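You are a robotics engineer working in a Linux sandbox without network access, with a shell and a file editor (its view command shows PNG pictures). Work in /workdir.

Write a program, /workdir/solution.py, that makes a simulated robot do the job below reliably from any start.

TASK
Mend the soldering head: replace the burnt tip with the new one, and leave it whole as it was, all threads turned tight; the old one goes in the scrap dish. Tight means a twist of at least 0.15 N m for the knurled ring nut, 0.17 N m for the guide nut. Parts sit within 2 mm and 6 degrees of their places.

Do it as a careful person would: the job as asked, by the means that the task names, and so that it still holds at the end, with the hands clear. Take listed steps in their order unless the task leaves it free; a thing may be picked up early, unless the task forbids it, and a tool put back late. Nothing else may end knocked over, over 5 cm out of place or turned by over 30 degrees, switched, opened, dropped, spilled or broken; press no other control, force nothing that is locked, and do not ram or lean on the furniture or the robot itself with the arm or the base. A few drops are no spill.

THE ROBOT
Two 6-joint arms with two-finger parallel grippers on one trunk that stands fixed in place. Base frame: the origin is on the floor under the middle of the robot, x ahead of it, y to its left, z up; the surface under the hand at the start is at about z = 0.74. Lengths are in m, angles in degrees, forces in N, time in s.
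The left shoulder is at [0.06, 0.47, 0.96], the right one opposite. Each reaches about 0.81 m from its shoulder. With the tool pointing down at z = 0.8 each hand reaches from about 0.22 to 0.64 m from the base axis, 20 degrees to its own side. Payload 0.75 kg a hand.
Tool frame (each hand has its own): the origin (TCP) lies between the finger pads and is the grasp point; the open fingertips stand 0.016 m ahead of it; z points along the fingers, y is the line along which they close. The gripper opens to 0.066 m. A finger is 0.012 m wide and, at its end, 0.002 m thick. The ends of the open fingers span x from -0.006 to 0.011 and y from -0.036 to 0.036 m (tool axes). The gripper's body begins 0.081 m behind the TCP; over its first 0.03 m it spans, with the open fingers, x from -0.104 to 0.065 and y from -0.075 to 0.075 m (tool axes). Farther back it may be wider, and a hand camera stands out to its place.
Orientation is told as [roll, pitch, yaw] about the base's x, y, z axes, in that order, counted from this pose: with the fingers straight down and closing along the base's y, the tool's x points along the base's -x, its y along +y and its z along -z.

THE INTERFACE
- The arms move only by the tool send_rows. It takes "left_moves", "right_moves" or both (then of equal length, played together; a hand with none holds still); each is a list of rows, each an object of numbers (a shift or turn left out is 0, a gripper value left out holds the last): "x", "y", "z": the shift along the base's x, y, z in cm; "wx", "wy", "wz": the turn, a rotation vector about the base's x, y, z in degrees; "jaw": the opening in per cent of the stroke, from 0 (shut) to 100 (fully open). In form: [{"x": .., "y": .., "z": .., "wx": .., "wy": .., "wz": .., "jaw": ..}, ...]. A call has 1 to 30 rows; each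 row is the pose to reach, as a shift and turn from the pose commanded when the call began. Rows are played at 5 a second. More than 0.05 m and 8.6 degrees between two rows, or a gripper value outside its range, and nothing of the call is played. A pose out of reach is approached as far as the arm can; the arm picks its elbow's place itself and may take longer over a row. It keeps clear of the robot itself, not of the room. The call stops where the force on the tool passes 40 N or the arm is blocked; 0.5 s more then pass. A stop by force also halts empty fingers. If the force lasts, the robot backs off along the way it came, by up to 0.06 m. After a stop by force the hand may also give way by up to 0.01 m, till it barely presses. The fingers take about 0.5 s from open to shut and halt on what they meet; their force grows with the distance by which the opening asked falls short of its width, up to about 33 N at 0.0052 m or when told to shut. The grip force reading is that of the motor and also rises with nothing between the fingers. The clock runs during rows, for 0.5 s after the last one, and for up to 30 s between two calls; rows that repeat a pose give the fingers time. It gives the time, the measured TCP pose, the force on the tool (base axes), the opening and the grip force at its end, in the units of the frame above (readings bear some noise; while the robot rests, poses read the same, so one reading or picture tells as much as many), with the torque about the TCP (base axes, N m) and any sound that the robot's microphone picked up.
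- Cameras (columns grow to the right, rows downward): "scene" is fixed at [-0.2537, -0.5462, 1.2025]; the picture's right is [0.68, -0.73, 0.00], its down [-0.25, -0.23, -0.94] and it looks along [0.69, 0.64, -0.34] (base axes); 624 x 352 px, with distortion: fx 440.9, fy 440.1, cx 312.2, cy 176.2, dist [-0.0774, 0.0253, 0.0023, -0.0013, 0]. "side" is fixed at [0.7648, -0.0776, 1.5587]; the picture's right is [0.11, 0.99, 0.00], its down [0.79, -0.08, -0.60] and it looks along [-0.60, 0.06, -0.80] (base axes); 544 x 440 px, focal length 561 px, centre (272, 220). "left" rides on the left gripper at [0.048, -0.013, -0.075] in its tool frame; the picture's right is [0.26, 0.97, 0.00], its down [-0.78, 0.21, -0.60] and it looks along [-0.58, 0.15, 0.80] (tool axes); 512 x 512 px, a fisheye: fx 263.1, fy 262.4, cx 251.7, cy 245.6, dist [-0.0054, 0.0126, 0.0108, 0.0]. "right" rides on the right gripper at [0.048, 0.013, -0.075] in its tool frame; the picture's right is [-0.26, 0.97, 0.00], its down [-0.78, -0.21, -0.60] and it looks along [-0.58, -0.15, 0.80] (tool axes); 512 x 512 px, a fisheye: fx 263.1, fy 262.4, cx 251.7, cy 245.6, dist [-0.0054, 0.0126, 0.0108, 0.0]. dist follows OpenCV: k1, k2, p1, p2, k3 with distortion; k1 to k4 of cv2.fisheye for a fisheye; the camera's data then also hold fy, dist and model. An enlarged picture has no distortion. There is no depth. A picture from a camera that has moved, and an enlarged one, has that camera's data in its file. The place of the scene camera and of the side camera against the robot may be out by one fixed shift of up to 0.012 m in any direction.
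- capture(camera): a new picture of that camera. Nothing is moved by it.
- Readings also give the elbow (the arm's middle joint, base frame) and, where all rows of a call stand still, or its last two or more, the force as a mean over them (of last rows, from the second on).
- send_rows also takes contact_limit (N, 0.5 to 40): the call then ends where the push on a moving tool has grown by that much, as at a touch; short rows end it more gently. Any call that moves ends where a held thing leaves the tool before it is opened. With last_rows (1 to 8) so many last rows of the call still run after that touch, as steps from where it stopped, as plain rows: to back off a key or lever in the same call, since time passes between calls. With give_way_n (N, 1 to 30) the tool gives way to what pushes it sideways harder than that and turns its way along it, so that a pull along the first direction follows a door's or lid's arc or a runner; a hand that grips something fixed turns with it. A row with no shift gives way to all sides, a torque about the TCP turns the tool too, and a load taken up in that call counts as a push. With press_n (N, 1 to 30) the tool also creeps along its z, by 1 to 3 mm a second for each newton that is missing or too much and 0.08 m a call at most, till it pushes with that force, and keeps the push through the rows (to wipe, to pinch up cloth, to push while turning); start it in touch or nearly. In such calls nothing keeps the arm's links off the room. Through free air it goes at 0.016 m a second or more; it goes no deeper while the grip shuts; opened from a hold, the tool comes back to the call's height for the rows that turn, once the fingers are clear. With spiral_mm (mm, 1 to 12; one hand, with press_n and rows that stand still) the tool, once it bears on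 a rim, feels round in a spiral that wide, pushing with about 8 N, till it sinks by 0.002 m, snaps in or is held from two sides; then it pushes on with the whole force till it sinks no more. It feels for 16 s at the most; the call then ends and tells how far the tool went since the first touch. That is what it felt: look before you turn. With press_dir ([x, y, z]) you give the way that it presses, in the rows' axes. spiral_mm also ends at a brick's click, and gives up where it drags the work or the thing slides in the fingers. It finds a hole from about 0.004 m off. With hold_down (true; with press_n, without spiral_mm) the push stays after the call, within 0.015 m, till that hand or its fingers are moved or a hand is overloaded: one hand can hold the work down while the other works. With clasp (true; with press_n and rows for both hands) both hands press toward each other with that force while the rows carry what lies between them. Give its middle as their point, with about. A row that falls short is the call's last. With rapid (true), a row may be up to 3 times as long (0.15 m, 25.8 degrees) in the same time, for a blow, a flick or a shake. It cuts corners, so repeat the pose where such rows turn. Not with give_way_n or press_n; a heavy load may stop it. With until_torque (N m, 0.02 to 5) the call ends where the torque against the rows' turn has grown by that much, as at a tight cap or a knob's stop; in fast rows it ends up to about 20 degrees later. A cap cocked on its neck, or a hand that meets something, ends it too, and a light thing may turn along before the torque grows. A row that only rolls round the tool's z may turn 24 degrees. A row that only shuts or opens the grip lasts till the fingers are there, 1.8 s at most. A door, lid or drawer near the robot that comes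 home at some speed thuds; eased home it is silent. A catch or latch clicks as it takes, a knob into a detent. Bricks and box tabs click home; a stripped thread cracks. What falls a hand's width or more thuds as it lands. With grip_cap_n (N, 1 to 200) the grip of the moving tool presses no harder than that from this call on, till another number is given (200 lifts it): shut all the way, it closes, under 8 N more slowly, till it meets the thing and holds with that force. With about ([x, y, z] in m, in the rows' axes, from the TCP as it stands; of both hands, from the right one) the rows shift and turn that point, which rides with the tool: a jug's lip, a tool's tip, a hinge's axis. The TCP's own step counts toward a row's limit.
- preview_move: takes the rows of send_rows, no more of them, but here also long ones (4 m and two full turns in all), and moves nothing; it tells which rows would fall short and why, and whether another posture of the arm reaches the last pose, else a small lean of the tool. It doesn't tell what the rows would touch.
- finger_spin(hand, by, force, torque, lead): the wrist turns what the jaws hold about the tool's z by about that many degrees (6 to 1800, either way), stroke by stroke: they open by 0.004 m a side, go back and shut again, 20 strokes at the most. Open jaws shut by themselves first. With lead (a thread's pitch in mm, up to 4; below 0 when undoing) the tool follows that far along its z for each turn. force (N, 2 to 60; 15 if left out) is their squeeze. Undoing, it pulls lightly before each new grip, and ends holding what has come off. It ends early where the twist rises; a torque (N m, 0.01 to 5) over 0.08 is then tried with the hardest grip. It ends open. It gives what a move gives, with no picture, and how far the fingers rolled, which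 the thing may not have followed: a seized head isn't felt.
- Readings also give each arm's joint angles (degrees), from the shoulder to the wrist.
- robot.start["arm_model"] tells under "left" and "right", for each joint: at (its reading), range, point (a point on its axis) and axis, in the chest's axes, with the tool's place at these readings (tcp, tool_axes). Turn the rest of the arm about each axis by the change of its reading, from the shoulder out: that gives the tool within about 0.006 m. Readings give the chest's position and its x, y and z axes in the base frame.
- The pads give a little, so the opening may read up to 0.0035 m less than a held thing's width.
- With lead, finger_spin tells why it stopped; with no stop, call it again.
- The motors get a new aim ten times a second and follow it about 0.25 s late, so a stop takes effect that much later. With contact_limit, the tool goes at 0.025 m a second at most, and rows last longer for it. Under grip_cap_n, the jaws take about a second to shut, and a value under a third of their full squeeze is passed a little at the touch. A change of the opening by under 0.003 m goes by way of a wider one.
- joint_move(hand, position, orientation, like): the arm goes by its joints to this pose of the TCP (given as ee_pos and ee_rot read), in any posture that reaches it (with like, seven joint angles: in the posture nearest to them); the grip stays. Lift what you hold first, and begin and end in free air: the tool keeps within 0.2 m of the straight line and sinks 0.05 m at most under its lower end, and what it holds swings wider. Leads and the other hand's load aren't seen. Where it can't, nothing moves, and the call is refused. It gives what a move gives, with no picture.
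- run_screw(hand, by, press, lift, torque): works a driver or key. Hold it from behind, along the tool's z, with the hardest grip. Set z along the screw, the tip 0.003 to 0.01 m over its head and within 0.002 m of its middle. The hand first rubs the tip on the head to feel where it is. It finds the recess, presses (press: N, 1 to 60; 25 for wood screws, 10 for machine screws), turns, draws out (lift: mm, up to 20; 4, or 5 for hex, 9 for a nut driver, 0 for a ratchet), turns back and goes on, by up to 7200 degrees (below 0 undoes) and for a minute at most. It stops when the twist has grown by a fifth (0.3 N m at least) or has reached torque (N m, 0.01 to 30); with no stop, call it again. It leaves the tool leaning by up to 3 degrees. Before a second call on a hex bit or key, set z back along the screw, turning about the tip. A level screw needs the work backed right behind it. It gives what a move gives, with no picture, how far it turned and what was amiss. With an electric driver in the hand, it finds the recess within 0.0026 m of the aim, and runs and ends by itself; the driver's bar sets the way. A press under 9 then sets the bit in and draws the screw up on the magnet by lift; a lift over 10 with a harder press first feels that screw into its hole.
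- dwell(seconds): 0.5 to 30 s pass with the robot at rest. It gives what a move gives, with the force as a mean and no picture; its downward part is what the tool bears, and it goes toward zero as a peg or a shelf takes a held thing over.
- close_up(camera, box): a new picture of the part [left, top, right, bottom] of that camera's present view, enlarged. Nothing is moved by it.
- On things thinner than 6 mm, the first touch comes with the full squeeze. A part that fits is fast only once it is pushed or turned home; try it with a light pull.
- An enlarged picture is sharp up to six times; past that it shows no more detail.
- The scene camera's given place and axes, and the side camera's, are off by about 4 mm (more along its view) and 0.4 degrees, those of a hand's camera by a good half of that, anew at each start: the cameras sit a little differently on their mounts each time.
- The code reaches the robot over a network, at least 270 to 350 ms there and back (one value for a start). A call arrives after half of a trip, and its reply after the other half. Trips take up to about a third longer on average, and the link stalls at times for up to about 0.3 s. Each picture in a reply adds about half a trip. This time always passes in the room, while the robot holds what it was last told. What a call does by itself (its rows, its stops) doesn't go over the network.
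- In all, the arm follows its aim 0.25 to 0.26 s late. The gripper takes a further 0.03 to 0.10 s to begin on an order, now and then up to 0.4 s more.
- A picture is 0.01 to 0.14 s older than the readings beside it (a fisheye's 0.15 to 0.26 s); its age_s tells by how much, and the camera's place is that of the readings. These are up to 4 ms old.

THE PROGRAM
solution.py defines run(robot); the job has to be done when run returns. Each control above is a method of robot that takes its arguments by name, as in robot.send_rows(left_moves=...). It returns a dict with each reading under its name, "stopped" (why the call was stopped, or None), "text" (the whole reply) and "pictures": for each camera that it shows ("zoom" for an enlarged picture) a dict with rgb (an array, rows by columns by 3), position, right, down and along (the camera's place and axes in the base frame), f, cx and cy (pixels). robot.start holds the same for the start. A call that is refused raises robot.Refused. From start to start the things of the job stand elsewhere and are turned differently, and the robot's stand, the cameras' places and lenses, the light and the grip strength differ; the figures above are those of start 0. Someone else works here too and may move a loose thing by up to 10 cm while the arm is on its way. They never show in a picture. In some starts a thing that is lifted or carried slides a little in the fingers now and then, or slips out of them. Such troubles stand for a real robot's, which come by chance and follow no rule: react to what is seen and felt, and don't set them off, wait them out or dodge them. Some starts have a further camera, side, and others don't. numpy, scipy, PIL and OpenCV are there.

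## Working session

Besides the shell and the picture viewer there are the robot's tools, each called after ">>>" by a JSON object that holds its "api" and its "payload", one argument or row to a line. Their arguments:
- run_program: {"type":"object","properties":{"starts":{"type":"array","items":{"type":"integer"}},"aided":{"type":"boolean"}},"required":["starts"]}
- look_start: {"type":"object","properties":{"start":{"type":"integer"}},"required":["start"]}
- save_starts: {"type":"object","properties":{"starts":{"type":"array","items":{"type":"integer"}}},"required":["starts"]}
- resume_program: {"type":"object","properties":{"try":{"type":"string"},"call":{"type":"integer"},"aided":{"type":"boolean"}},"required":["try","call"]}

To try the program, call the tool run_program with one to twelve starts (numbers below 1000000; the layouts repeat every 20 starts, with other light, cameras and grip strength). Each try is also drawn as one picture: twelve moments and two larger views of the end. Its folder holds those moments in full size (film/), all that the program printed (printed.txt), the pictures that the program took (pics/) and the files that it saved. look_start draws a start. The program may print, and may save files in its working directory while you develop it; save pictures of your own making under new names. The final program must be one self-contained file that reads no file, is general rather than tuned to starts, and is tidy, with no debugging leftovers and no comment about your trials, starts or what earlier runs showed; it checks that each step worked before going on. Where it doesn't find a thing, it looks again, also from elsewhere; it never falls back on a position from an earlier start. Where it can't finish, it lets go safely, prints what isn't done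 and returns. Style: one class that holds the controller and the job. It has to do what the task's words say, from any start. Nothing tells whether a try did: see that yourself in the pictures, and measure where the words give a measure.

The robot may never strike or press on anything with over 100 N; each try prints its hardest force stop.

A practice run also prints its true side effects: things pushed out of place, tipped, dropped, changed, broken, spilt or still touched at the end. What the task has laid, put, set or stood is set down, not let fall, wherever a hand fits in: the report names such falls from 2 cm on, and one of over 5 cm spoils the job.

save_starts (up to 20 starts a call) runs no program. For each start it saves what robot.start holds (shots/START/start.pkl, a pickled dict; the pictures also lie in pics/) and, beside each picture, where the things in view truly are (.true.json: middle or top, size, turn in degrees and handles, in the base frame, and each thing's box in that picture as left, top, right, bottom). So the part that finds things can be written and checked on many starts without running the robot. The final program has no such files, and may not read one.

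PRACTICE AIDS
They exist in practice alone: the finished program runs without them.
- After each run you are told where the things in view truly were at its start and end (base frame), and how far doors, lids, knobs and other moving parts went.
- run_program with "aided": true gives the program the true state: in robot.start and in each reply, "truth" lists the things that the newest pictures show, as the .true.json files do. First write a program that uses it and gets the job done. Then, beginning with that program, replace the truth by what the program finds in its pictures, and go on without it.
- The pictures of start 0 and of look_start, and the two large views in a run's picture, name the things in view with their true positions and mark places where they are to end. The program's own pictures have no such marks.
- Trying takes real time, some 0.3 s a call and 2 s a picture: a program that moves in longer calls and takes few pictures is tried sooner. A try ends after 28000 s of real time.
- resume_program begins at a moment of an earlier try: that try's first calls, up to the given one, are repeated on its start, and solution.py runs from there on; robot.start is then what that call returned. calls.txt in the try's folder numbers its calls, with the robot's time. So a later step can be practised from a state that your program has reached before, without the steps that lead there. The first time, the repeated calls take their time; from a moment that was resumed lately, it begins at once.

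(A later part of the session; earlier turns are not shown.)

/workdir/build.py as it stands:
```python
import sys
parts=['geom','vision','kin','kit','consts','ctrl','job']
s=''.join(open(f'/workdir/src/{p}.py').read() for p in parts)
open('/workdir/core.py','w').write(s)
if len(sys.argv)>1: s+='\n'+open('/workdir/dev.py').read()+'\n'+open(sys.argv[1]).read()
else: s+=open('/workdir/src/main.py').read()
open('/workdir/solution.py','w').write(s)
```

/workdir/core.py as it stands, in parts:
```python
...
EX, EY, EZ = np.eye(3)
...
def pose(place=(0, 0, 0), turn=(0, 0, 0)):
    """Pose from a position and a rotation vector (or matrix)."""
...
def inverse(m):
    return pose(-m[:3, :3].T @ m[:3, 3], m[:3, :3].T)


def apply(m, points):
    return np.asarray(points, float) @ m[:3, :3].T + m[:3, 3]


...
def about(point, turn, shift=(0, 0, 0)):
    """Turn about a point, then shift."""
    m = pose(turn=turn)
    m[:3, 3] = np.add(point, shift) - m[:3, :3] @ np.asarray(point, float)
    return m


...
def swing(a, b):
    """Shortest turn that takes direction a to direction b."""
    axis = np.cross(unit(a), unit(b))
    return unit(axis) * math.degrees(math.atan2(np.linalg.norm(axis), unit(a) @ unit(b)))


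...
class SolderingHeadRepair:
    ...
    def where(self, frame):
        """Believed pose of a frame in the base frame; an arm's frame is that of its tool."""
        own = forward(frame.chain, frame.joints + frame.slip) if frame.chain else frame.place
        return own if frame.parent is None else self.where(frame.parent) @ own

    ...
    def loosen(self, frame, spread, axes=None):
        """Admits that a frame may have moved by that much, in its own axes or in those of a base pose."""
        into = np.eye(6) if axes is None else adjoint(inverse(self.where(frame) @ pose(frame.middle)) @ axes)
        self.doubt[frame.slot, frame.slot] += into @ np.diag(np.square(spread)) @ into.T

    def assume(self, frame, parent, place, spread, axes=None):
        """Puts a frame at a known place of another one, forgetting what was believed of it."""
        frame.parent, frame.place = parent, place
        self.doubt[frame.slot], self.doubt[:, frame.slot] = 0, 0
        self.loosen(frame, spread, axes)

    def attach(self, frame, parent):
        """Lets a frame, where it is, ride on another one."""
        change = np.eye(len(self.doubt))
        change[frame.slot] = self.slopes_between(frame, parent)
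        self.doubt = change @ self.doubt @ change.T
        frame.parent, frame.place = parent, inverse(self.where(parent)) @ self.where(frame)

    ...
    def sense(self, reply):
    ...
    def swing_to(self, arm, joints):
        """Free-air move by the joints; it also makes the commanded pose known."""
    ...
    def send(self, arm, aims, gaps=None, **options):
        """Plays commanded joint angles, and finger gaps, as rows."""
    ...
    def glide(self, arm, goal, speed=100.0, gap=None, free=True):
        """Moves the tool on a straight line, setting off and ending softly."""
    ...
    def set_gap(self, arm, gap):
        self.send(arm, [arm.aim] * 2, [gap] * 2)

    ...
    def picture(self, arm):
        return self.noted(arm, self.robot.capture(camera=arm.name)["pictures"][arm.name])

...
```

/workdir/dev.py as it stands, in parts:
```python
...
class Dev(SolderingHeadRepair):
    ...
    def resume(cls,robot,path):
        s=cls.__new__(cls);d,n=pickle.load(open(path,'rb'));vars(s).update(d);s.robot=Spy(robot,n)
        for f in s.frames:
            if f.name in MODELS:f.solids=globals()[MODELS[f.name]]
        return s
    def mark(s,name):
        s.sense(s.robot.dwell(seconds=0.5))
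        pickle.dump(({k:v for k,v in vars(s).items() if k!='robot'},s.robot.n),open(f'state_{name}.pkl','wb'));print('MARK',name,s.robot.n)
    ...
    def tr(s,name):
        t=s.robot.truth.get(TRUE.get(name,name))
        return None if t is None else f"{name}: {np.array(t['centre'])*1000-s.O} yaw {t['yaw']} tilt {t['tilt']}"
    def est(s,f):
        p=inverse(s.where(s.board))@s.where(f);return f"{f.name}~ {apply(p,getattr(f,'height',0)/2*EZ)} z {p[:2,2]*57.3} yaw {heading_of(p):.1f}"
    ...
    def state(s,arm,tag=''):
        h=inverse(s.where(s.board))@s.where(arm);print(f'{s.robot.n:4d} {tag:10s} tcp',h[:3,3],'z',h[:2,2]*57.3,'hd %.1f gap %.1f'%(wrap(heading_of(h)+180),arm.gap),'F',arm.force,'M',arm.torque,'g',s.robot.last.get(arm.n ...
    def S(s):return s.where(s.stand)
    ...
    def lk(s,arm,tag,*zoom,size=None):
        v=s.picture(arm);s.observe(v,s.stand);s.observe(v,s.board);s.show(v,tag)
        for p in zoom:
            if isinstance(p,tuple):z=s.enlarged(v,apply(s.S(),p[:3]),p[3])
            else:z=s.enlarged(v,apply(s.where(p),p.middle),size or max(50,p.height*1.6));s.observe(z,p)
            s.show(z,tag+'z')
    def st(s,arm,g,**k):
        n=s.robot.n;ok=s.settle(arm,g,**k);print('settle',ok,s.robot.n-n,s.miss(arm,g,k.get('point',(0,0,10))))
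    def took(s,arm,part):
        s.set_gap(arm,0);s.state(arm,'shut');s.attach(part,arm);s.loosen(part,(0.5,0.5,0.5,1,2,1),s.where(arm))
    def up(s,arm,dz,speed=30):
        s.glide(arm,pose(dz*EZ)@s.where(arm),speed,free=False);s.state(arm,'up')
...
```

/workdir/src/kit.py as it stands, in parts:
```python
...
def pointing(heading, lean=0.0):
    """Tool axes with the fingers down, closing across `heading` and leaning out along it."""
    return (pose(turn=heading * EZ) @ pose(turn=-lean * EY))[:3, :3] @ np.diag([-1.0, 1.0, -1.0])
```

View /workdir/v/a.png

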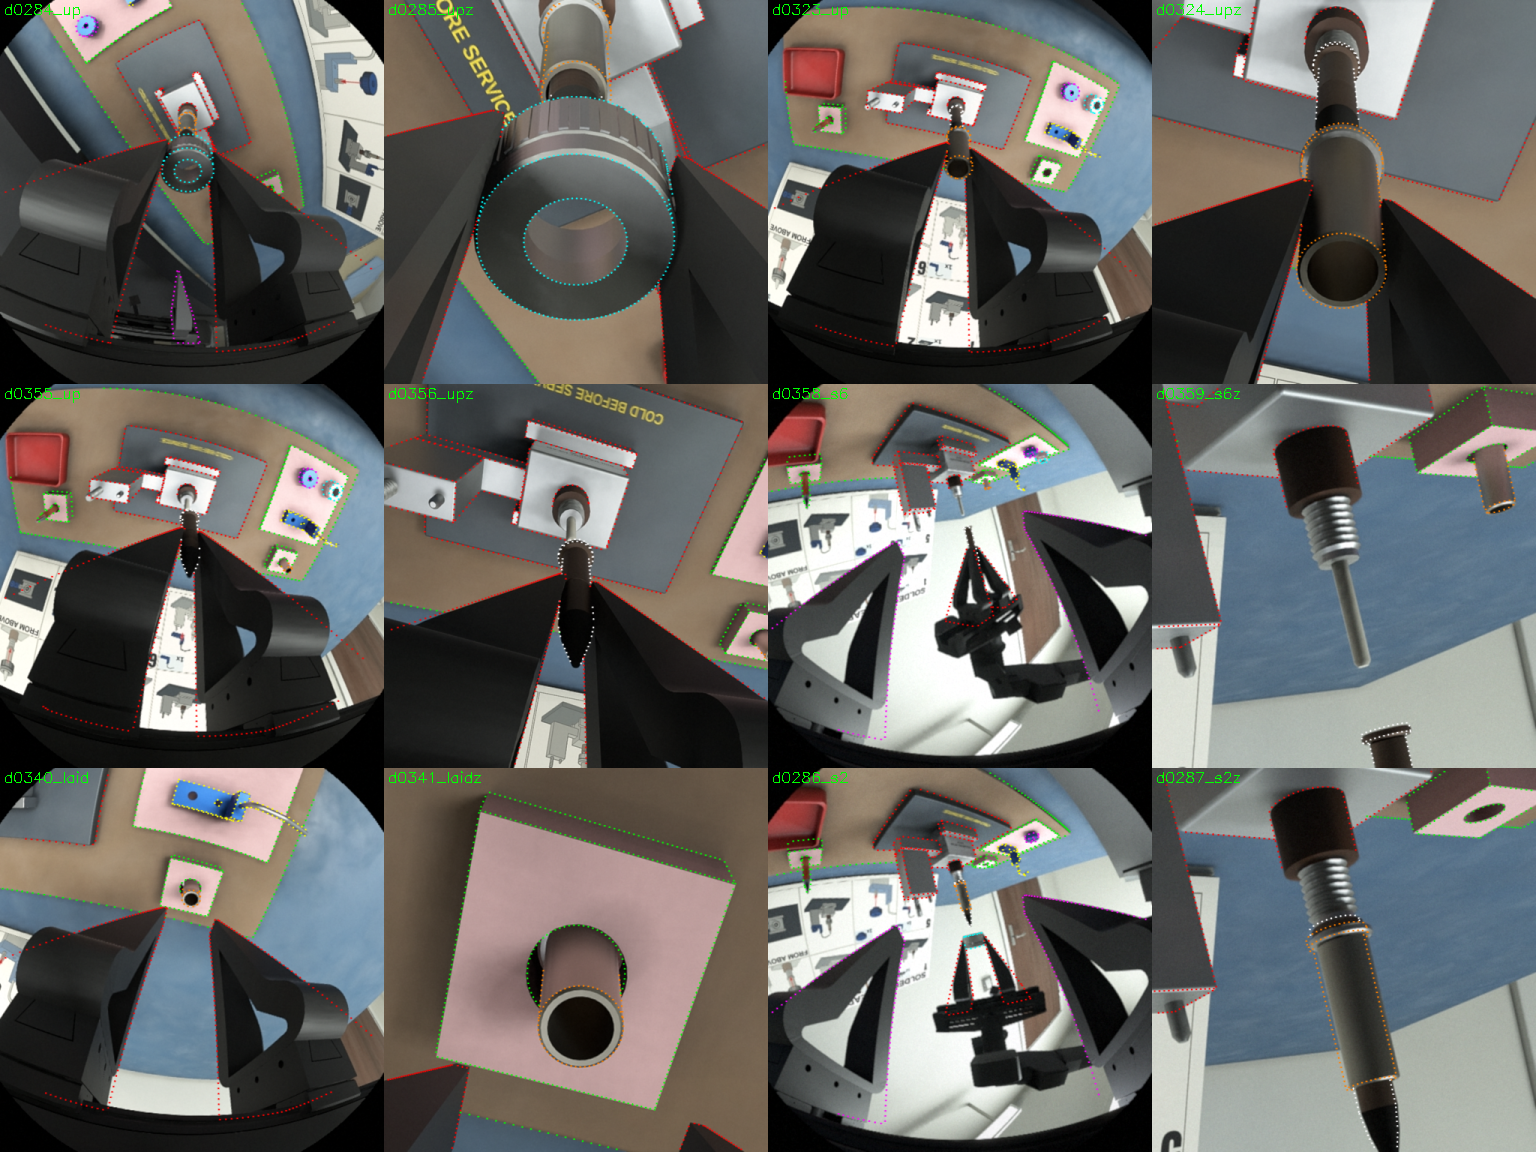

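```bash
cd /workdir; sed -n '/^def run/,$p' runs/017_start2/solution.py; cat runs/017_start2/printed.txt | cut -c1-220 | tail -75; tail -30 runs/021_start2/printed.txt | cut -c1-260
```

```text
def run(robot):
    s=Dev.resume(robot,'/workdir/runs/014_start2/state_end.pkl');L,R=s.arms;s.verbose=True
    n=s.guide_nut;n.place=pose(STUD+864*EZ)
    at=lambda z,hd:s.S()@pose(STUD+z*EZ,pointing(hd))
    s.lk(L,'a');s.st(L,at(884,-125),across=0.5)
    s.took(L,n);s.up(L,30);s.lk(L,'nutup',n);print(s.tr('guide nut'),s.est(n))
    s.up(L,50,100)
    def put(part,x,y,z,hd,gap):
        g=s.B()@pose((x,y,z),pointing(hd));h=s.where(L);p=s.where(part)
        R_=g[:3,:3]@h[:3,:3].T
        place=pose(g[:3,3],R_@p[:3,:3]);place=about(place[:3,3],swing(place[:3,2],EZ))@place
        gl=lambda dz:pose(dz*EZ)@s.goal(L,part,place)
        s.glide(L,gl(h[2,3]-gl(0)[2,3]),150);s.glide(L,gl(25),100);s.lk(L,'over',part);s.st(L,gl(8),across=1.5)
        s.glide(L,gl(-2),20,free=False);s.state(L,'down');print('miss',s.miss(L,gl(0),(0,0,10)))
        s.attach(part,s.board);s.set_gap(L,gap);s.up(L,30);s.loosen(part,(1,1,1,1,1,1));s.lk(L,'laid',part);print(s.tr(part.name),s.est(part))
    put(n,-60,145,PAD_TOP,0,36)
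    s.up(L,140,150)
    g=s.guide;gp=lambda dz:s.where(g)@pose((0,16,18.5+dz),pointing(-90))
    s.glide(L,gp(80),150,gap=32);s.lk(L,'g0',(0,-60,860,60));s.glide(L,gp(30),60);s.lk(L,'g1',g,size=90);s.st(L,gp(20),across=0.6);s.glide(L,gp(0),30);s.st(L,gp(0),across=0.5)
    s.lk(L,'g2',g,size=90);s.took(L,g);s.up(L,35);s.lk(L,'gup',g,(0,-60,860,50),size=90);print(s.tr('wire guide'),s.est(g));s.up(L,50,100)
    put(g,0,150,PAD_TOP,-90,32)
    s.up(L,170,150)
    s.mark('guide')
    r=s.ring_nut;rp=lambda z,hd:s.S()@pose(z*EZ,pointing(hd))
    s.glide(L,rp(930,0),150,gap=38);s.lk(L,'r0',(0,-60,860,50),r);s.glide(L,rp(880,-130),60);s.lk(L,'r1',r);s.st(L,rp(865,-130),across=0.6);s.glide(L,rp(843,-130),30);s.st(L,rp(843,-130));s.lk(L,'r2',r);s.st(L,rp(843,-130))
    s.mark('ring')
    E6=np.eye(6)[5]
    s.set_gap(L,0);s.state(L,'shut')
    for k in range(3):
        s.send(L,[L.aim+E6*1.0]);s.state(L,'loosen')
    s.send(L,[L.aim-E6*3]*2,[35,35])
    for k in range(20):
        a=L.aim;go=[a+E6*x for x in np.linspace(0,180,10)[1:]];back=[a+E6*x for x in np.linspace(180,0,10)[1:]]
        s.send(L,[a,a]+go+go[-1:]*3+back+[a],[20]*12+[34]*12)
        if k%4==3:
            s.loosen(s.stand,(1,1,0,0,0,0.5));r.place=r.place@pose(1*EZ);s.loosen(r,(0.1,0.1,1.5,0,0,0))
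            s.lk(L,'e',r);z=r.place[2,3]+18;s.st(L,rp(z,-130),across=0.4)
            print(k,s.tr('ring nut'),s.est(r),'\n  ',s.tr('stand'),s.est(s.stand))
    s.mark('end')
 152 obs lw board      True ag 0.62 n 194 sur 2.5 [-0.19  0.17  0.42  0.06  0.08 -0.16] 0.04s
 153 obs lz wire guide True ag 0.63 n 610 sur 2.3 [ 0.09  0.35  0.99  0.01 -0.11  0.47] 0.10s
settle True 8 [ 0.15  0.14  0.12  0.14 -0.01  0.17]
settle True 2 [-0.16  0.35 -0.11  0.18  0.06 -0.03]
 165 obs lw stand      True ag 0.59 n 411 sur 2.3 [-0.6  -0.42 -0.   -0.05 -0.04  0.11] 0.05s
 165 obs lw board      True ag 0.64 n 171 sur 1.5 [-0.02  0.15  0.16  0.07  0.01 -0.09] 0.04s
 166 obs lz wire guide True ag 0.69 n 654 sur 2.1 [-0.07  0.53  0.78 -0.11 -0.16  0.37] 0.09s
 167 shut       tcp [ -8.01 -57.42 866.73] z [ 0.05 -0.37] hd -92.7 gap 17.3 F [ 1.9 -2.9  0.9] M [ 0.22  0.13 -0.02] g 32.8
 168 up         tcp [ -7.53 -56.66 901.42] z [ 0.19 -0.25] hd -92.8 gap 17.3 F [ 1. -2. -1.] M [-0.03 -0.06  0.02] g 33.0
 169 obs lw stand      True ag 0.64 n 388 sur 1.3 [ 0.12  0.46 -0.16  0.05 -0.05 -0.02] 0.05s
 169 obs lw board      True ag 0.69 n 134 sur 0.6 [ 0.01  0.03  0.13  0.01  0.   -0.05] 0.04s
 170 obs lz wire guide True ag 0.66 n 665 sur 3.1 [-0.4  -1.21  0.84 -0.1   0.16 -1.18] 0.13s
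wire guide: [ -6. -46. 913.] yaw -94.0 tilt 0 wire guide~ [ -8.74 -72.   900.66] z [0.06 0.21] yaw -3.8
 172 up         tcp [ -8.17 -56.23 949.25] z [ 0.09 -0.18] hd -92.9 gap 17.3 F [ 1.6 -3.3 -0.7] M [-0.1  -0.12  0.02] g 32.9
 175 obs lw stand      True ag 0.60 n 153 sur 2.4 [-0.89 -1.42  0.35 -0.04  0.06 -0.04] 0.04s
 175 obs lw board      True ag 0.75 n 542 sur 4.7 [ 0.15  1.71 -0.15  0.02 -0.09 -0.16] 0.06s
 176 obs lz wire guide True ag 0.71 n 705 sur 0.7 [ 0.07 -0.23 -0.26  0.05  0.09  0.03] 0.11s
settle True 1 [ 0.89  0.16 -0.62  0.16  0.04  0.11]
 178 down       tcp [  3.23 163.85 768.87] z [ 0.77 -0.44] hd -90.1 gap 17.3 F [ 0.8 -1.1  3.7] M [ 0.2   0.19 -0.03] g 33.2
miss [-2.76  1.99  0.07  0.22  0.51 -0.05]
 180 up         tcp [  5.51 162.1  801.44] z [ 1.33 -0.95] hd -89.9 gap 32.3 F [ 2.4 -1.5 -0.9] M [ 0.14  0.11 -0.04] g 0.0
 181 obs lw stand      True ag 0.59 n 232 sur 2.5 [-0.04 -0.85 -0.02  0.    0.03  0.03] 0.04s
 181 obs lw board      True ag 0.77 n 603 sur 3.4 [ 0.01  0.68 -0.23 -0.01 -0.01 -0.02] 0.06s
 182 obs lz wire guide True ag 0.70 n 655 sur 1.1 [ 0.48  0.64 -0.38  0.07  0.69  0.24] 0.14s
wire guide: [  4. 176. 781.] yaw -91.0 tilt 0 wire guide~ [  3.4  148.47 767.85] z [0.12 0.14] yaw -0.9
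 183 up         tcp [  6.52 161.82 974.72] z [ 1.82 -1.24] hd -89.8 gap 32.3 F [ 3.7 -2.5  1.3] M [0.16 0.12 0.06] g 0.1
MARK guide 184
 186 obs lw stand      True ag 0.61 n 424 sur 2.2 [ 1.2  -0.09 -1.15 -0.01 -0.22  0.21] 0.05s
 186 obs lw board      True ag 0.74 n 523 sur 2.4 [-0.34 -0.    0.85 -0.13  0.05  0.01] 0.05s
 188 obs lz ring nut   True ag 0.75 n 330 sur 1.5 [-0.45  0.19  0.66 -0.24  0.11 -0.  ] 0.08s
 191 obs lw stand      True ag 0.65 n 397 sur 1.4 [-0.17  0.16 -0.79 -0.05 -0.01 -0.06] 0.05s
 191 obs lw board      True ag 0.74 n 288 sur 3.4 [-0.02  0.55  0.83  0.12  0.07 -0.02] 0.04s
 192 obs lz ring nut   True ag 0.52 n 434 sur 1.7 [ 0.06 -0.    0.62  0.35  0.19  0.01] 0.08s
settle True 1 [ 0.16 -0.42 -0.78 -0.1  -0.01  0.03]
settle True 0 [ 0.06  0.09  0.84 -0.01  0.02  0.23]
 195 obs lw stand      True ag 0.68 n 399 sur 1.8 [-0.16 -0.5   0.13 -0.14 -0.04  0.03] 0.05s
 195 obs lw board      True ag 0.66 n 247 sur 2.9 [ 0.03  0.38  0.58  0.08  0.04 -0.03] 0.04s
 196 obs lz ring nut   True ag 0.57 n 451 sur 2.5 [-0.12 -0.08  0.6   0.3   0.09  0.01] 0.08s
settle False 10 [-0.92  0.73  0.82  0.35  0.17  0.14]
MARK ring 207
 208 shut       tcp [ -5.78  -3.09 842.12] z [-0.12 -0.08] hd -132.6 gap 24.0 F [-3.8  4.4  0.1] M [-0.04 -0.13  0.05] g 32.9
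 209 loosen     tcp [ -5.68  -3.09 842.12] z [-0.12 -0.08] hd -132.5 gap 24.0 F [0.8 0.6 2.5] M [ 0.24  0.11 -0.12] g 33.0
 210 loosen     tcp [ -5.68  -3.   842.13] z [-0.06 -0.05] hd -131.7 gap 24.0 F [-2.2  4.7  0.5] M [-0.12 -0.01 -0.1 ] g 33.1
 211 loosen     tcp [ -5.68  -3.1  842.13] z [-0.07 -0.09] hd -131.0 gap 23.8 F [1.1 0.7 0.4] M [ 0.2   0.08 -0.18] g 33.0
 217 obs lw stand      True ag 0.67 n 392 sur 0.7 [ 0.36  0.2  -0.07 -0.03 -0.01  0.15] 0.05s
 217 obs lw board      True ag 0.69 n 247 sur 2.0 [ 0.23  0.39  0.13  0.07 -0.04 -0.01] 0.04s
 218 obs lz ring nut   True ag 0.59 n 451 sur 0.8 [ 0.09  0.22  0.38  0.14 -0.01 -0.02] 0.10s
settle True 4 [-0.03 -0.22  0.48 -0.02  0.12  0.19]
3 ring nut: [ -5.  -3. 835.] yaw -99.0 tilt 0 ring nut~ [ -5.49  -3.31 834.23] z [0. 0.] yaw -2.4 
   stand: [ -5.  -3. 809.] yaw -92.0 tilt 0 stand~ [-5.34 -3.33  0.  ] z [0. 0.] yaw -2.4
 227 obs lw stand      True ag 0.67 n 388 sur 0.8 [-0.23 -0.06 -0.12 -0.04 -0.01 -0.05] 0.05s
 227 obs lw board      True ag 0.72 n 252 sur 1.1 [-0.09  0.24  0.12  0.04  0.02  0.  ] 0.04s
 228 obs lz ring nut   True ag 0.62 n 450 sur 1.1 [ 0.17  0.26  1.04  0.07 -0.09 -0.  ] 0.10s
settle False 10 [ 0.33 -0.45  0.25  0.17 -0.21  0.52]
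7 ring nut: [ -5.  -3. 836.] yaw -100.0 tilt 0 ring nut~ [ -5.54  -3.46 835.99] z [0. 0.] yaw -2.5 
   stand: [ -5.  -3. 809.] yaw -92.0 tilt 0 stand~ [-5.44 -3.5   0.  ] z [0. 0.] yaw -2.5
 243 obs lw stand      True ag 0.68 n 387 sur 0.7 [ 0.08 -0.12 -0.07 -0.04 -0.01 -0.02] 0.05s
 243 obs lw board      True ag 0.74 n 254 sur 1.0 [ 0.06  0.17  0.17  0.03 -0.01  0.  ] 0.04s
 244 obs lz ring nut   True ag 0.61 n 452 sur 1.3 [0.06 0.39 0.69 0.13 0.14 0.  ] 0.10s
settle True 3 [-0.03 -0.01  1.01  0.12 -0.01  0.19]
11 ring nut: [ -5.  -3. 837.] yaw -101.0 tilt 0 ring nut~ [ -5.52  -3.5  837.36] z [0. 0.] yaw -2.5 
   stand: [ -5.  -3. 809.] yaw -92.0 tilt 0 stand~ [-5.42 -3.63  0.  ] z [0. 0.] yaw -2.5
 252 obs lw stand      True ag 0.66 n 385 sur 0.7 [-0.08  0.03 -0.09 -0.04 -0.01 -0.01] 0.05s
 252 obs lw board      True ag 0.74 n 256 sur 0.4 [ 0.    0.07  0.06  0.01  0.   -0.01] 0.04s
 253 obs lz ring nut   True ag 0.62 n 449 sur 1.1 [ 0.07  0.17 -0.79  0.18  0.17  0.02] 0.09s
settle True 8 [ 0.1   0.2   0.77 -0.02  0.13  0.08]
15 ring nut: [ -5.  -3. 837.] yaw -101.0 tilt 0 ring nut~ [ -5.56  -3.41 837.49] z [0. 0.] yaw -2.6 
   stand: [ -5.  -3. 809.] yaw -92.0 tilt 0 stand~ [-5.48 -3.57  0.  ] z [0. 0.] yaw -2.6
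 266 obs lw stand      True ag 0.68 n 381 sur 0.6 [ 0.17 -0.11 -0.04 -0.04 -0.01 -0.02] 0.05s
 266 obs lw board      True ag 0.74 n 254 sur 0.5 [ 0.09  0.04  0.08  0.02 -0.01 -0.  ] 0.04s
 267 obs lz ring nut   True ag 0.64 n 449 sur 1.9 [ 0.05  0.51 -0.93  0.19  0.16 -0.  ] 0.10s
settle True 6 [-0.27  0.07 -0.57  0.05  0.05 -0.04]
19 ring nut: [ -5.  -3. 837.] yaw -100.0 tilt 0 ring nut~ [ -5.5   -3.26 837.24] z [0. 0.] yaw -2.6 
   stand: [ -5.  -3. 809.] yaw -92.0 tilt 0 stand~ [-5.41 -3.56  0.  ] z [0. 0.] yaw -2.6
MARK end 274
left_ee_pos: [0.35, 0.0951, 0.877]
left_ee_rot: [-0.9, 1.1, -2.3]
left_contact_force: [-2.3, 1.7, 0.4]
left_mean force: [1.98, -2.24, 4.81]
left_wrist_torque: [-0.16, -0.08, 0.0]
left_finger_gap: 0.0075
left_gripper_force: 32.8
left_joint angles: [51.7, 29.1, 0.0, 83.8, 1.6, 67.2, 48.7]
left_elbow: [0.183, 0.3153, 1.1929]
right_ee_pos: [0.2186, -0.0254, 0.9017]
right_ee_rot: [-0.1, -59.7, 50.4]
right_contact_force: [-0.9, 0.9, 0.1]
right_mean force: [-0.02, -0.05, -0.09]
right_wrist_torque: [0.0, 0.01, -0.01]
right_finger_gap: 0.066
right_gripper_force: 0.1
right_joint angles: [81.2, 
[  0.66   0.26 832.63] [-2.3  1.7  0.4]
['stopped in row 3 (left hand): it sank and bears again, or is held from two sides; the commanded pose is now the measured one']
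 471 obs lw stand      True ag 0.71 n 594 sur 1.0 [-0.21  0.4  -0.1   0.06  0.06  0.03] 0.08s
 471 obs lw board      True ag 0.74 n 490 sur 1.1 [ 0.09  0.04  0.08  0.04 -0.02 -0.05] 0.06s
 472 obs lz stand      True ag 0.63 n 736 sur 1.2 [-0.08 -0.09 -0.13  0.01  0.05  0.01] 0.09s
 472 obs lz burnt tip  True ag 0.64 n 148 sur 1.5 [ 0.13  0.02  0.06 -0.24 -0.13 -0.  ] 0.04s
   grip [ 3.18  0.5  43.2 ] [-0.71 -0.4 ]
 473 obs rw stand      True ag 0.59 n 406 sur 1.0 [ 0.14  0.02 -0.1   0.03  0.01 -0.03] 0.07s
 473 obs rw board      True ag 0.68 n 356 sur 0.8 [-0.14 -0.15  0.02 -0.01  0.   -0.  ] 0.06s
 474 obs rz stand      True ag 0.70 n 288 sur 1.6 [-0.18 -0.16  0.24 -0.04  0.03  0.01] 0.05s
 474 obs rz burnt tip  True ag 0.69 n 166 sur 1.9 [-0.34 -0.34 -0.28  0.19  0.26  0.01] 0.04s
   grip [ 3.16  0.54 43.36] [-0.8  -0.43]
stand: [ -5.  -3. 809.] yaw -92.0 tilt 0 burnt tip: [ -5.  -3. 862.] yaw -91.0 tilt 2 burnt tip~ [ -5.14  -2.02 862.26] z [-0.79  1.1 ] yaw -1.8
```

```bash
cd /workdir; cat > exp12.py <<'EOF'
def run(robot):
    s=Dev.resume(robot,'/workdir/runs/018_start2/state_end.pkl');L,R=s.arms
    print(robot.start.get('truth'))
    def side(tag,z=845,size=70):s.lk(R,'s'+tag,(0,0,z,size))
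    def gl(p,z,at=(0,0,0)):
        h=s.where(L);place=s.S()@pose(np.add(at,z*EZ));w=s.where(p)
        return about(w[:3,3],swing(w[:3,2],EZ),place[:3,3]-w[:3,3])@h
    foot=lambda p:apply(inverse(s.S())@s.where(p),(0,0,0))
    def down(p,z,speed=30):
        s.glide(L,gl(p,z),speed,free=False);print(p.name,'to',z,foot(p),'F',L.force)
    def let(p,gap):
        s.assume(p,s.stand,p.home,(0.3,0.3,0.5,0.5,0.5,0));s.set_gap(L,gap)
    p=s.old_tip
    s.loosen(p,(1,0.3,1,0.5,2,0),s.where(L));s.lk(L,'a',p)
    s.st(L,gl(p,861),point=p.place[:3,3],across=0.5);down(p,852,20);down(p,840);down(p,831,20);let(p,24);s.up(L,100,100);side('0');print(s.tr('burnt tip'))
    def pick(p,grip,gap):
        g=lambda dz:pose(dz*EZ)@pose(s.where(p)[:3,3])@grip
        s.glide(L,g(s.where(L)[2,3]-g(0)[2,3]),150,gap=gap);s.glide(L,g(40),150);s.lk(L,'p0',p);s.glide(L,g(20),60);s.st(L,g(20),across=0.7);s.glide(L,g(0),30);s.st(L,g(0),across=0.6);s.lk(L,'p1',p)
        s.took(L,p);s.up(L,25,40);s.up(L,965-s.where(L)[2,3],150)
    p=s.sleeve;pick(p,pose(36*EZ,pointing(0))@pose((-3,0,0)),26)
    s.glide(L,gl(p,925),150);s.lk(L,'b',p);s.glide(L,gl(p,897),50);s.lk(L,'c',p);s.st(L,gl(p,897),point=p.place[:3,3],across=0.7);side('1',890)
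    down(p,880);down(p,860);down(p,845);down(p,833,20);side('2');let(p,26);s.up(L,100,100);side('3');print(s.tr('sleeve'),s.tr('stand'))
    s.mark('sleeve')
    p=s.ring_nut;pick(p,pose(18*EZ,pointing(0))@pose((-1,0,0)),36)
    s.glide(L,gl(p,940),150);s.glide(L,about(s.where(p)[:3,3],50*EZ)@s.where(L),150);s.lk(L,'d',p);s.glide(L,gl(p,897),50);s.lk(L,'e',p);s.st(L,gl(p,897),point=p.place[:3,3],across=0.7)
    down(p,870);s.lk(L,'f',p);s.st(L,gl(p,868),point=p.place[:3,3],across=0.5);down(p,850);down(p,838);side('4');down(p,829,15);side('5');print(s.tr('ring nut'),s.tr('stand'))
    s.mark('ring')
EOF
python build.py exp12.py
```

```text
(no output)
```

>>> {"api": "resume_program", "payload": {
  "try": "018_start2",
  "call": 362,
  "aided": true
}}

```text
start 2: the program ran to its end; ended at 960 s after 86 calls; force stops 0; side effects: head ring is still touched; picture: runs/022_start2/film.png
truly, at the start (base frame, m): new tip middle [0.4, -0.09, 0.778], turned -90.0 degrees; tip sleeve middle [0.35, 0.09, 0.852], turned -90.0 degrees; wire guide middle [0.35, 0.048, 0.878], turned -90.0 degrees; knurled ring nut middle [0.35, 0.09, 0.833], turned -90.0 degrees; guide nut middle [0.35, 0.02, 0.865], turned -90.0 degrees; burnt tip middle [0.35, 0.09, 0.862], turned -90.0 degrees; scrap dish top [0.33, -0.123, 0.752], turned 86.0 degrees; service stand middle [0.35, 0.09, 0.809], turned -90.0 degrees; brown kit board middle [0.35, 0.07, 0.751], turned -90.0 degrees; scrap dish middle [0.33, -0.123, 0.758], turned 86.0 degrees; soldering head leaflet middle [0.613, -0.011, 0.873], turned -93.0 degrees
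truly, at the end (base frame, m): new tip middle [0.401, -0.091, 0.778], turned -90.0 degrees; tip sleeve middle [0.346, 0.086, 0.852], turned -85.0 degrees; wire guide middle [0.354, 0.265, 0.781], turned -91.0 degrees; knurled ring nut middle [0.346, 0.084, 0.867], turned 87.0 degrees; guide nut middle [0.292, 0.235, 0.758], turned -149.0 degrees; burnt tip middle [0.345, 0.086, 0.862], turned -89.0 degrees; scrap dish top [0.331, -0.124, 0.752], turned 87.0 degrees; service stand middle [0.345, 0.086, 0.809], turned -92.0 degrees; brown kit board middle [0.351, 0.069, 0.751], turned -90.0 degrees; scrap dish middle [0.331, -0.124, 0.758], turned 87.0 degrees; soldering head leaflet middle [0.613, -0.011, 0.873], turned -93.0 degrees
head leaflet', 'centre': [0.613, -0.011, 0.873], 'size': [0.42, 0.193, 0.265], 'yaw': -93.0, 'tilt': 0, 'foot_top_z': [0.74, 1.005]}]
settle True 3 [-0.07 -0.25 -0.24 -0.28 -0.23  0.06]
burnt tip to 852 [  0.16  -0.41 849.76] F [ 0.9 -0.8 -1.8]
burnt tip to 840 [ -0.08   0.13 839.58] F [-1.5  2.5 -1.3]
burnt tip to 831 [  0.17  -0.05 832.59] F [ 2.4 -2.7  4.3]
 372 up         tcp [ -2.65  -3.56 974.38] z [ 0.   -0.05] hd -2.8 gap 24.5 F [-0.3 -1.6 -0.6] M [ 0.02  0.06 -0.04] g 0.0
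burnt tip: [ -5.  -3. 862.] yaw -92.0 tilt 0
settle True 1 [ 0.3  -0.17 -1.37  0.11  0.06  0.08]
settle True 2 [-0.29 -0.05  0.13 -0.05  0.04  0.45]
 386 shut       tcp [ 74.52 165.43 783.67] z [-0.07 -0.02] hd 0.1 gap 11.2 F [-3.   0.7  0.5] M [-0.05 -0.16  0.  ] g 32.5
 387 up         tcp [ 76.05 164.85 808.37] z [ 0.07 -0.16] hd 0.1 gap 11.2 F [-0.1 -0.8 -1.3] M [-0.04 -0.12 -0.02] g 32.9
 388 up         tcp [ 75.83 166.25 966.72] z [ 0.02 -0.15] hd 0.1 gap 11.2 F [ 1.6 -1.3 -0.2] M [ 0.1   0.1  -0.02] g 32.4
settle True 1 [-0.1   0.36 -0.4  -0.   -0.05 -0.04]
sleeve to 880 [ -0.7    0.07 878.08] F [-1.3  2.5 -1. ]
sleeve to 860 [ -0.36   0.34 858.27] F [-0.1 -0.9 -0.5]
sleeve to 845 [ -0.73   0.27 843.68] F [-0.2  1.5 -0.9]
sleeve to 833 [  0.06   0.   834.59] F [-1.3  1.8  2.7]
 405 up         tcp [ -3.41  -4.99 968.44] z [0.15 0.42] hd 0.2 gap 26.2 F [-1.7  4.  -2.3] M [-0.14 -0.17 -0.02] g 0.2
sleeve: [ -5.  -3. 852.] yaw -89.0 tilt 0 stand: [ -5.  -3. 809.] yaw -92.0 tilt 0
MARK sleeve 408
settle True 1 [-0.46 -0.29 -0.53 -0.33 -0.21 -0.26]
settle True 1 [ 0.54  0.1  -0.02  0.   -0.45 -0.12]
 417 obs lw stand      False ag 0.51 n 18 sur 0.7 [ 0.05  0.19 -0.21  0.01  0.02  0.01] 0.03s
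 419 shut       tcp [-57.92 193.9  768.89] z [-0.41  0.  ] hd 0.7 gap 24.1 F [ 0.9 -0.1  0.8] M [-0.05 -0.1  -0.03] g 33.1
 420 up         tcp [-55.58 192.57 795.64] z [-0.04 -0.21] hd 0.8 gap 24.0 F [ 2.4 -1.3 -1.6] M [ 0.14  0.11 -0.04] g 33.1
 421 up         tcp [-55.76 193.77 968.69] z [ 0.39 -0.25] hd 0.5 gap 24.0 F [-0.9  0.3 -0.2] M [ 0.15  0.09 -0.02] g 33.5
settle True 1 [ 0.28  0.14  0.24 -0.21 -0.07 -0.21]
ring nut to 870 [  0.32   0.13 869.86] F [-1.9  4.3 -2.1]
settle True 8 [-0.04  0.5  -0.59 -0.04 -0.06  0.09]
ring nut to 850 [  1.09  -1.49 859.54] F [-4.4  5.5  9.8]
ring nut to 838 [  1.57  -2.61 855.51] F [-6.4  7.9 19.7]
ring nut to 829 [  1.46  -3.54 847.73] F [-9.3 12.8 21.3]
ring nut: [ -4.  -6. 867.] yaw 87.0 tilt 7 stand: [ -5.  -4. 809.] yaw -92.0 tilt 0
MARK ring 448
```

```bash
cd /workdir; cat >> dev.py <<'EOF'
    def side(s,tag,z=845,size=70,at=(0,0)):s.lk(s.arms[1],'s'+tag,(at[0],at[1],z,size))
    def gl(s,p,z,at=(0,0,0)):
        h=s.where(p.parent);place=s.S()@pose(np.add(at,z*EZ));w=s.where(p)
        return about(w[:3,3],swing(w[:3,2],EZ),place[:3,3]-w[:3,3])@h
    def foot(s,p):return apply(inverse(s.S())@s.where(p),(0,0,0))
    def down(s,p,z,speed=30,at=(0,0,0)):
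        s.glide(p.parent,s.gl(p,z,at),speed,free=False);print(p.name,'to',z,s.foot(p),'F',p.parent.force)
    def pick(s,L,p,grip,gap,top=965):
        g=lambda dz:pose(dz*EZ)@pose(s.where(p)[:3,3])@grip
        s.glide(L,g(s.where(L)[2,3]-g(0)[2,3]),150,gap=gap);s.glide(L,g(40),150);s.lk(L,'p0',p);s.glide(L,g(20),60);s.st(L,g(20),across=0.7);s.glide(L,g(0),30);s.st(L,g(0),across=0.6);s.lk(L,'p1',p)
        s.took(L,p);s.up(L,25,40);s.up(L,top-s.where(L)[2,3],150)
    def raw(s,arm,rows,**k):
        t=s.robot.last['t'];r=s.sense(s.robot.send_rows(**{arm.name+'_moves':rows},**k));arm.aim=arm.joints+arm.lags.mean(0)*0;print('   raw %.1fs'%(r['t']-t));return r
EOF
cat > exp12.py <<'EOF'
def run(robot):
    s=Dev.resume(robot,'/workdir/runs/022_start2/state_sleeve.pkl');L,R=s.arms
    p=s.ring_nut;s.pick(L,p,pose(18*EZ,pointing(0))@pose((-1,0,0)),36)
    s.glide(L,s.gl(p,940),150);s.glide(L,about(s.where(p)[:3,3],50*EZ)@s.where(L),150);s.lk(L,'d',p);s.glide(L,s.gl(p,897),50);s.lk(L,'e',p);s.st(L,s.gl(p,897),point=p.place[:3,3],across=0.7)
    s.down(p,874);s.lk(L,'f',p);s.down(p,863)
    s.mark('over')
    s.raw(L,[{}]*3,press_n=4,spiral_mm=2,press_dir=[0,0,-1]);print(s.foot(p),L.force);s.side('4');print(s.tr('ring nut'),s.tr('stand'))
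    s.mark('ring')
EOF
python build.py exp12.py
```

```text
(no output)
```

>>> {"api": "resume_program", "payload": {
  "try": "022_start2",
  "call": 408,
  "aided": true
}}

```text
start 2: the program ran to its end; ended at 968 s after 33 calls; force stops 0; side effects: head ring is still touched; picture: runs/023_start2/film.png
truly, at the start (base frame, m): new tip middle [0.4, -0.09, 0.778], turned -90.0 degrees; tip sleeve middle [0.35, 0.09, 0.852], turned -90.0 degrees; wire guide middle [0.35, 0.048, 0.878], turned -90.0 degrees; knurled ring nut middle [0.35, 0.09, 0.833], turned -90.0 degrees; guide nut middle [0.35, 0.02, 0.865], turned -90.0 degrees; burnt tip middle [0.35, 0.09, 0.862], turned -90.0 degrees; scrap dish top [0.33, -0.123, 0.752], turned 86.0 degrees; service stand middle [0.35, 0.09, 0.809], turned -90.0 degrees; brown kit board middle [0.35, 0.07, 0.751], turned -90.0 degrees; scrap dish middle [0.33, -0.123, 0.758], turned 86.0 degrees; soldering head leaflet middle [0.613, -0.011, 0.873], turned -93.0 degrees
truly, at the end (base frame, m): new tip middle [0.4, -0.09, 0.778], turned -90.0 degrees; tip sleeve middle [0.345, 0.087, 0.852], turned -93.0 degrees; wire guide middle [0.354, 0.265, 0.781], turned -91.0 degrees; knurled ring nut middle [0.345, 0.087, 0.837], turned 84.0 degrees; guide nut middle [0.291, 0.235, 0.758], turned -149.0 degrees; burnt tip middle [0.345, 0.087, 0.862], turned -93.0 degrees; scrap dish top [0.33, -0.123, 0.752], turned 87.0 degrees; service stand middle [0.345, 0.087, 0.809], turned -92.0 degrees; brown kit board middle [0.35, 0.07, 0.751], turned -90.0 degrees; scrap dish middle [0.33, -0.123, 0.758], turned 87.0 degrees; soldering head leaflet middle [0.613, -0.011, 0.873], turned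 -93.0 degrees
settle True 1 [ 0.05 -0.34 -0.5  -0.25 -0.29 -0.09]
settle True 2 [-0.26 -0.02  0.27 -0.16 -0.15 -0.22]
 418 obs lw stand      False ag 0.47 n 19 sur 0.5 [ 0.1   0.13 -0.11  0.01  0.01  0.01] 0.04s
 420 shut       tcp [-57.18 194.09 768.44] z [-0.12  0.18] hd 0.7 gap 24.0 F [-0.9  0.3 -0.2] M [-0.12 -0.16 -0.04] g 32.4
 421 up         tcp [-55.92 193.5  795.21] z [ 0.25 -0.11] hd 0.6 gap 24.0 F [ 3.1 -3.2 -0.9] M [ 0.13  0.12 -0.01] g 33.1
 422 up         tcp [-54.99 192.8  969.32] z [ 0.69 -0.44] hd 0.5 gap 24.0 F [ 2.3 -2.6  0.2] M [ 0.1   0.06 -0.02] g 32.5
settle True 3 [-0.42 -0.28 -0.32 -0.39 -0.04  0.09]
ring nut to 874 [ -0.07   0.38 873.43] F [-0.1  0.4 -1.7]
ring nut to 863 [ -0.04  -0.19 863.61] F [ 0.4 -0.6 -1. ]
MARK over 437
  STOP 438 send_rows stopped in row 3 (left hand): it sank and bears again, or is held from two sides; the commanded pose is now the measured one
   raw 20.9s
[  0.16   0.39 829.97] [-0.4  0.5  0.1]
ring nut: [ -5.  -3. 837.] yaw 84.0 tilt 0 stand: [ -5.  -3. 809.] yaw -92.0 tilt 0
MARK ring 441
```

```bash
cd /workdir; cat > exp12.py <<'EOF'
def run(robot):
    s=Dev.resume(robot,'/workdir/runs/023_start2/state_ring.pkl');L,R=s.arms
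    p=s.ring_nut;s.attach(p,s.stand)
    for k in range(5):
        t=s.robot.last['t']
        r=s.sense(s.robot.finger_spin(hand='left',by=720,force=12,torque=0.25,lead=0.75))
        print([l for l in r['text'].split('\n') if ':' not in l or len(l)>70 or 'spin' in l],r['t']-t,set(r)-set(robot.start))
        s.state(L,'spun');s.loosen(p,(0.1,0.1,1.5,0,0,0));s.loosen(s.stand,(1,1,0,0,0,1));s.side('a',835,50);s.lk(R,'b',p);print(s.tr('ring nut'),s.est(p),s.tr('stand'))
        if r['stopped']:break
    s.mark('spun')
EOF
python build.py exp12.py
```

```text
(no output)
```

>>> {"api": "resume_program", "payload": {
  "try": "023_start2",
  "call": 441,
  "aided": true
}}

```text
start 2: the program ran to its end; ended at 1078 s after 11 calls; force stops 0; side effects: head ring is still touched; picture: runs/024_start2/film.png
truly, at the start (base frame, m): new tip middle [0.4, -0.09, 0.778], turned -90.0 degrees; tip sleeve middle [0.35, 0.09, 0.852], turned -90.0 degrees; wire guide middle [0.35, 0.048, 0.878], turned -90.0 degrees; knurled ring nut middle [0.35, 0.09, 0.833], turned -90.0 degrees; guide nut middle [0.35, 0.02, 0.865], turned -90.0 degrees; burnt tip middle [0.35, 0.09, 0.862], turned -90.0 degrees; scrap dish top [0.33, -0.123, 0.752], turned 86.0 degrees; service stand middle [0.35, 0.09, 0.809], turned -90.0 degrees; brown kit board middle [0.35, 0.07, 0.751], turned -90.0 degrees; scrap dish middle [0.33, -0.123, 0.758], turned 86.0 degrees; soldering head leaflet middle [0.613, -0.011, 0.873], turned -93.0 degrees
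truly, at the end (base frame, m): new tip middle [0.4, -0.09, 0.778], turned -90.0 degrees; tip sleeve middle [0.345, 0.087, 0.852], turned -93.0 degrees; wire guide middle [0.354, 0.266, 0.781], turned -91.0 degrees; knurled ring nut middle [0.345, 0.087, 0.836], turned -171.0 degrees; guide nut middle [0.291, 0.235, 0.758], turned -149.0 degrees; burnt tip middle [0.345, 0.087, 0.862], turned -93.0 degrees; scrap dish top [0.33, -0.123, 0.752], turned 87.0 degrees; service stand middle [0.345, 0.087, 0.809], turned -92.0 degrees; brown kit board middle [0.35, 0.07, 0.751], turned -90.0 degrees; scrap dish middle [0.33, -0.123, 0.758], turned 87.0 degrees; soldering head leaflet middle [0.613, -0.011, 0.873], turned -93.0 degrees
[] 52.799999999999955 {'fingers rolled', 'strokes'}
 442 spun       tcp [ -6.17  -3.42 847.56] z [ 0.71 -1.82] hd -135.9 gap 58.5 F [ 1.8 -2.6 -0.6] M [ 0.15  0.04 -0.02] g 0.1
ring nut: [ -5.  -3. 836.] yaw 81.0 tilt 0 ring nut~ [ -4.92  -2.08 835.68] z [-0.18  0.95] yaw 179.6 stand: [ -5.  -3. 809.] yaw -92.0 tilt 0
  STOP 447 finger_spin the arm has no room for the strokes
[] 52.69999999999993 {'fingers rolled', 'strokes'}
 447 spun       tcp [ -6.19  -2.73 848.35] z [ 1.41 -1.  ] hd 133.2 gap 25.7 F [-1.3  1.6 -0.1] M [-0.24 -0.02  0.02] g 9.9
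ring nut: [ -5.  -3. 836.] yaw -171.0 tilt 0 ring nut~ [ -4.84  -1.95 835.21] z [-0.12  0.84] yaw 179.7 stand: [ -5.  -3. 809.] yaw -92.0 tilt 0
MARK spun 452
```

```bash
cd /workdir; cat > exp12.py <<'EOF'
def run(robot):
    s=Dev.resume(robot,'/workdir/runs/023_start2/state_ring.pkl');L,R=s.arms
    p=s.ring_nut;s.assume(p,s.stand,pose(829.5*EZ),(0.2,0.2,0.5,0,0,0));E6=np.eye(6)[5]
    s.send(L,[L.aim]*2,[35,35],grip_cap_n=8)
    s.swing_to(L,L.joints+L.lags.mean(0))
    rp=lambda z,hd:s.S()@pose(z*EZ,pointing(hd))
    s.st(L,rp(847,50),across=0.5)
    for k in range(16):
        a=L.aim if k==0 else L.aim+E6*180
        go=[a-E6*x for x in np.linspace(0,180,10)[1:]];back=[] if k==0 else [L.aim]*2+[a-E6*x for x in np.linspace(180,0,10)[1:]]
        t=s.robot.last['t']
        s.send(L,back+[a]*4+go+go[-1:],[32]*len(back)+[0]*14)
        print(k,'%.1fs'%(s.robot.last['t']-t),'lag %.2f'%(L.aim-L.joints)[5],end=' ');s.state(L,'turn');s.picture(R);print('    ',s.tr('ring nut'),s.tr('stand'))
        if k==9:s.mark('k9')
    s.mark('seat')
EOF
python build.py exp12.py
```

```text
(no output)
```

>>> {"api": "resume_program", "payload": {
  "try": "023_start2",
  "call": 441,
  "aided": true
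}}

```text
start 2: the program ran to its end; ended at 1102 s after 38 calls; force stops 0; side effects: head ring is still touched; picture: runs/025_start2/film.png
truly, at the start (base frame, m): new tip middle [0.4, -0.09, 0.778], turned -90.0 degrees; tip sleeve middle [0.35, 0.09, 0.852], turned -90.0 degrees; wire guide middle [0.35, 0.048, 0.878], turned -90.0 degrees; knurled ring nut middle [0.35, 0.09, 0.833], turned -90.0 degrees; guide nut middle [0.35, 0.02, 0.865], turned -90.0 degrees; burnt tip middle [0.35, 0.09, 0.862], turned -90.0 degrees; scrap dish top [0.33, -0.123, 0.752], turned 86.0 degrees; service stand middle [0.35, 0.09, 0.809], turned -90.0 degrees; brown kit board middle [0.35, 0.07, 0.751], turned -90.0 degrees; scrap dish middle [0.33, -0.123, 0.758], turned 86.0 degrees; soldering head leaflet middle [0.613, -0.011, 0.873], turned -93.0 degrees
truly, at the end (base frame, m): new tip middle [0.401, -0.09, 0.778], turned -90.0 degrees; tip sleeve middle [0.345, 0.087, 0.852], turned -94.0 degrees; wire guide middle [0.354, 0.265, 0.781], turned -91.0 degrees; knurled ring nut middle [0.345, 0.087, 0.833], turned 66.0 degrees; guide nut middle [0.292, 0.235, 0.758], turned -149.0 degrees; burnt tip middle [0.345, 0.087, 0.862], turned -93.0 degrees; scrap dish top [0.331, -0.123, 0.752], turned 87.0 degrees; service stand middle [0.345, 0.087, 0.809], turned -93.0 degrees; brown kit board middle [0.351, 0.07, 0.751], turned -90.0 degrees; scrap dish middle [0.331, -0.123, 0.758], turned 87.0 degrees; soldering head leaflet middle [0.613, -0.011, 0.873], turned -93.0 degrees
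7.2 ] z [-0.05  0.1 ] hd -132.5 gap 24.5 F [ 2.6 -3.3  1.1] M [0.07 0.1  0.03] g 8.8
     ring nut: [ -5.  -3. 835.] yaw 84.0 tilt 0 stand: [ -5.  -3. 809.] yaw -92.0 tilt 0
6 8.0s lag -0.13  458 turn       tcp [ -5.92  -3.72 846.61] z [-0.05 -0.04] hd -132.7 gap 24.5 F [-2.6  1.7 -0.1] M [-0.17 -0.11  0.02] g 9.3
     ring nut: [ -5.  -3. 835.] yaw -96.0 tilt 0 stand: [ -5.  -3. 809.] yaw -92.0 tilt 0
7 8.1s lag -0.20  460 turn       tcp [ -5.92  -3.32 846.31] z [-0.05 -0.04] hd -132.6 gap 24.5 F [-1.4  2.1 -0.3] M [-0.12 -0.08  0.02] g 9.2
     ring nut: [ -5.  -3. 835.] yaw 84.0 tilt 0 stand: [ -5.  -3. 809.] yaw -92.0 tilt 0
8 7.8s lag -0.45  462 turn       tcp [ -5.81  -3.22 846.5 ] z [-0.06  0.09] hd -132.4 gap 24.5 F [-1.   0.8  0.4] M [-0.15 -0.2   0.02] g 9.2
     ring nut: [ -5.  -3. 834.] yaw -95.0 tilt 0 stand: [ -5.  -3. 809.] yaw -92.0 tilt 0
9 7.9s lag -0.45  464 turn       tcp [ -5.81  -3.22 846.8 ] z [-0.06  0.09] hd -132.4 gap 24.5 F [-1.2 -0.2  0.8] M [-0.21 -0.2   0.03] g 8.9
     ring nut: [ -5.  -3. 834.] yaw 85.0 tilt 0 stand: [ -5.  -3. 809.] yaw -92.0 tilt 0
MARK k9 466
10 7.1s lag -0.23  467 turn       tcp [ -6.12  -3.73 847.5 ] z [-0.05  0.1 ] hd -132.6 gap 24.5 F [-3.6  2.3  0.3] M [-0.2  -0.2   0.02] g 9.0
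     ring nut: [ -5.  -3. 834.] yaw -96.0 tilt 0 stand: [ -5.  -3. 809.] yaw -92.0 tilt 0
11 8.3s lag -0.98  469 turn       tcp [ -6.62  -4.02 846.69] z [-0.13 -0.01] hd -131.9 gap 24.5 F [-1.8  1.5  0.5] M [-0.12 -0.16  0.11] g 9.4
     ring nut: [ -5.  -3. 833.] yaw 85.0 tilt 0 stand: [ -5.  -3. 809.] yaw -92.0 tilt 0
12 8.6s lag -0.18  471 turn       tcp [ -0.82   1.63 846.49] z [0.01 0.46] hd -132.1 gap 23.1 F [2.3 0.5 0.3] M [0.21 0.1  0.03] g 5.3
     ring nut: [ -5.  -3. 833.] yaw 68.0 tilt 0 stand: [ -5.  -3. 809.] yaw -92.0 tilt 0
13 7.7s lag -0.99  473 turn       tcp [ -7.54  -5.33 847.7 ] z [-0.13 -0.15] hd -131.9 gap 25.7 F [ 0.  -0.4  1.4] M [0.04 0.13 0.16] g 7.4
     ring nut: [ -5.  -3. 833.] yaw 67.0 tilt 0 stand: [ -5.  -3. 809.] yaw -93.0 tilt 0
14 7.5s lag -0.62  475 turn       tcp [ -2.44   0.31 847.79] z [0.   0.44] hd -131.8 gap 24.3 F [-0.8  2.2  0. ] M [0.17 0.21 0.06] g 5.3
     ring nut: [ -5.  -3. 833.] yaw 67.0 tilt 0 stand: [ -5.  -3. 809.] yaw -93.0 tilt 0
15 7.7s lag -0.45  477 turn       tcp [ -3.05  -0.18 847.79] z [-0.06  0.23] hd -131.9 gap 24.8 F [ 0.2  0.2 -0.6] M [0.16 0.07 0.03] g 6.0
     ring nut: [ -5.  -3. 833.] yaw 66.0 tilt 0 stand: [ -5.  -3. 809.] yaw -93.0 tilt 0
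MARK seat 479
```

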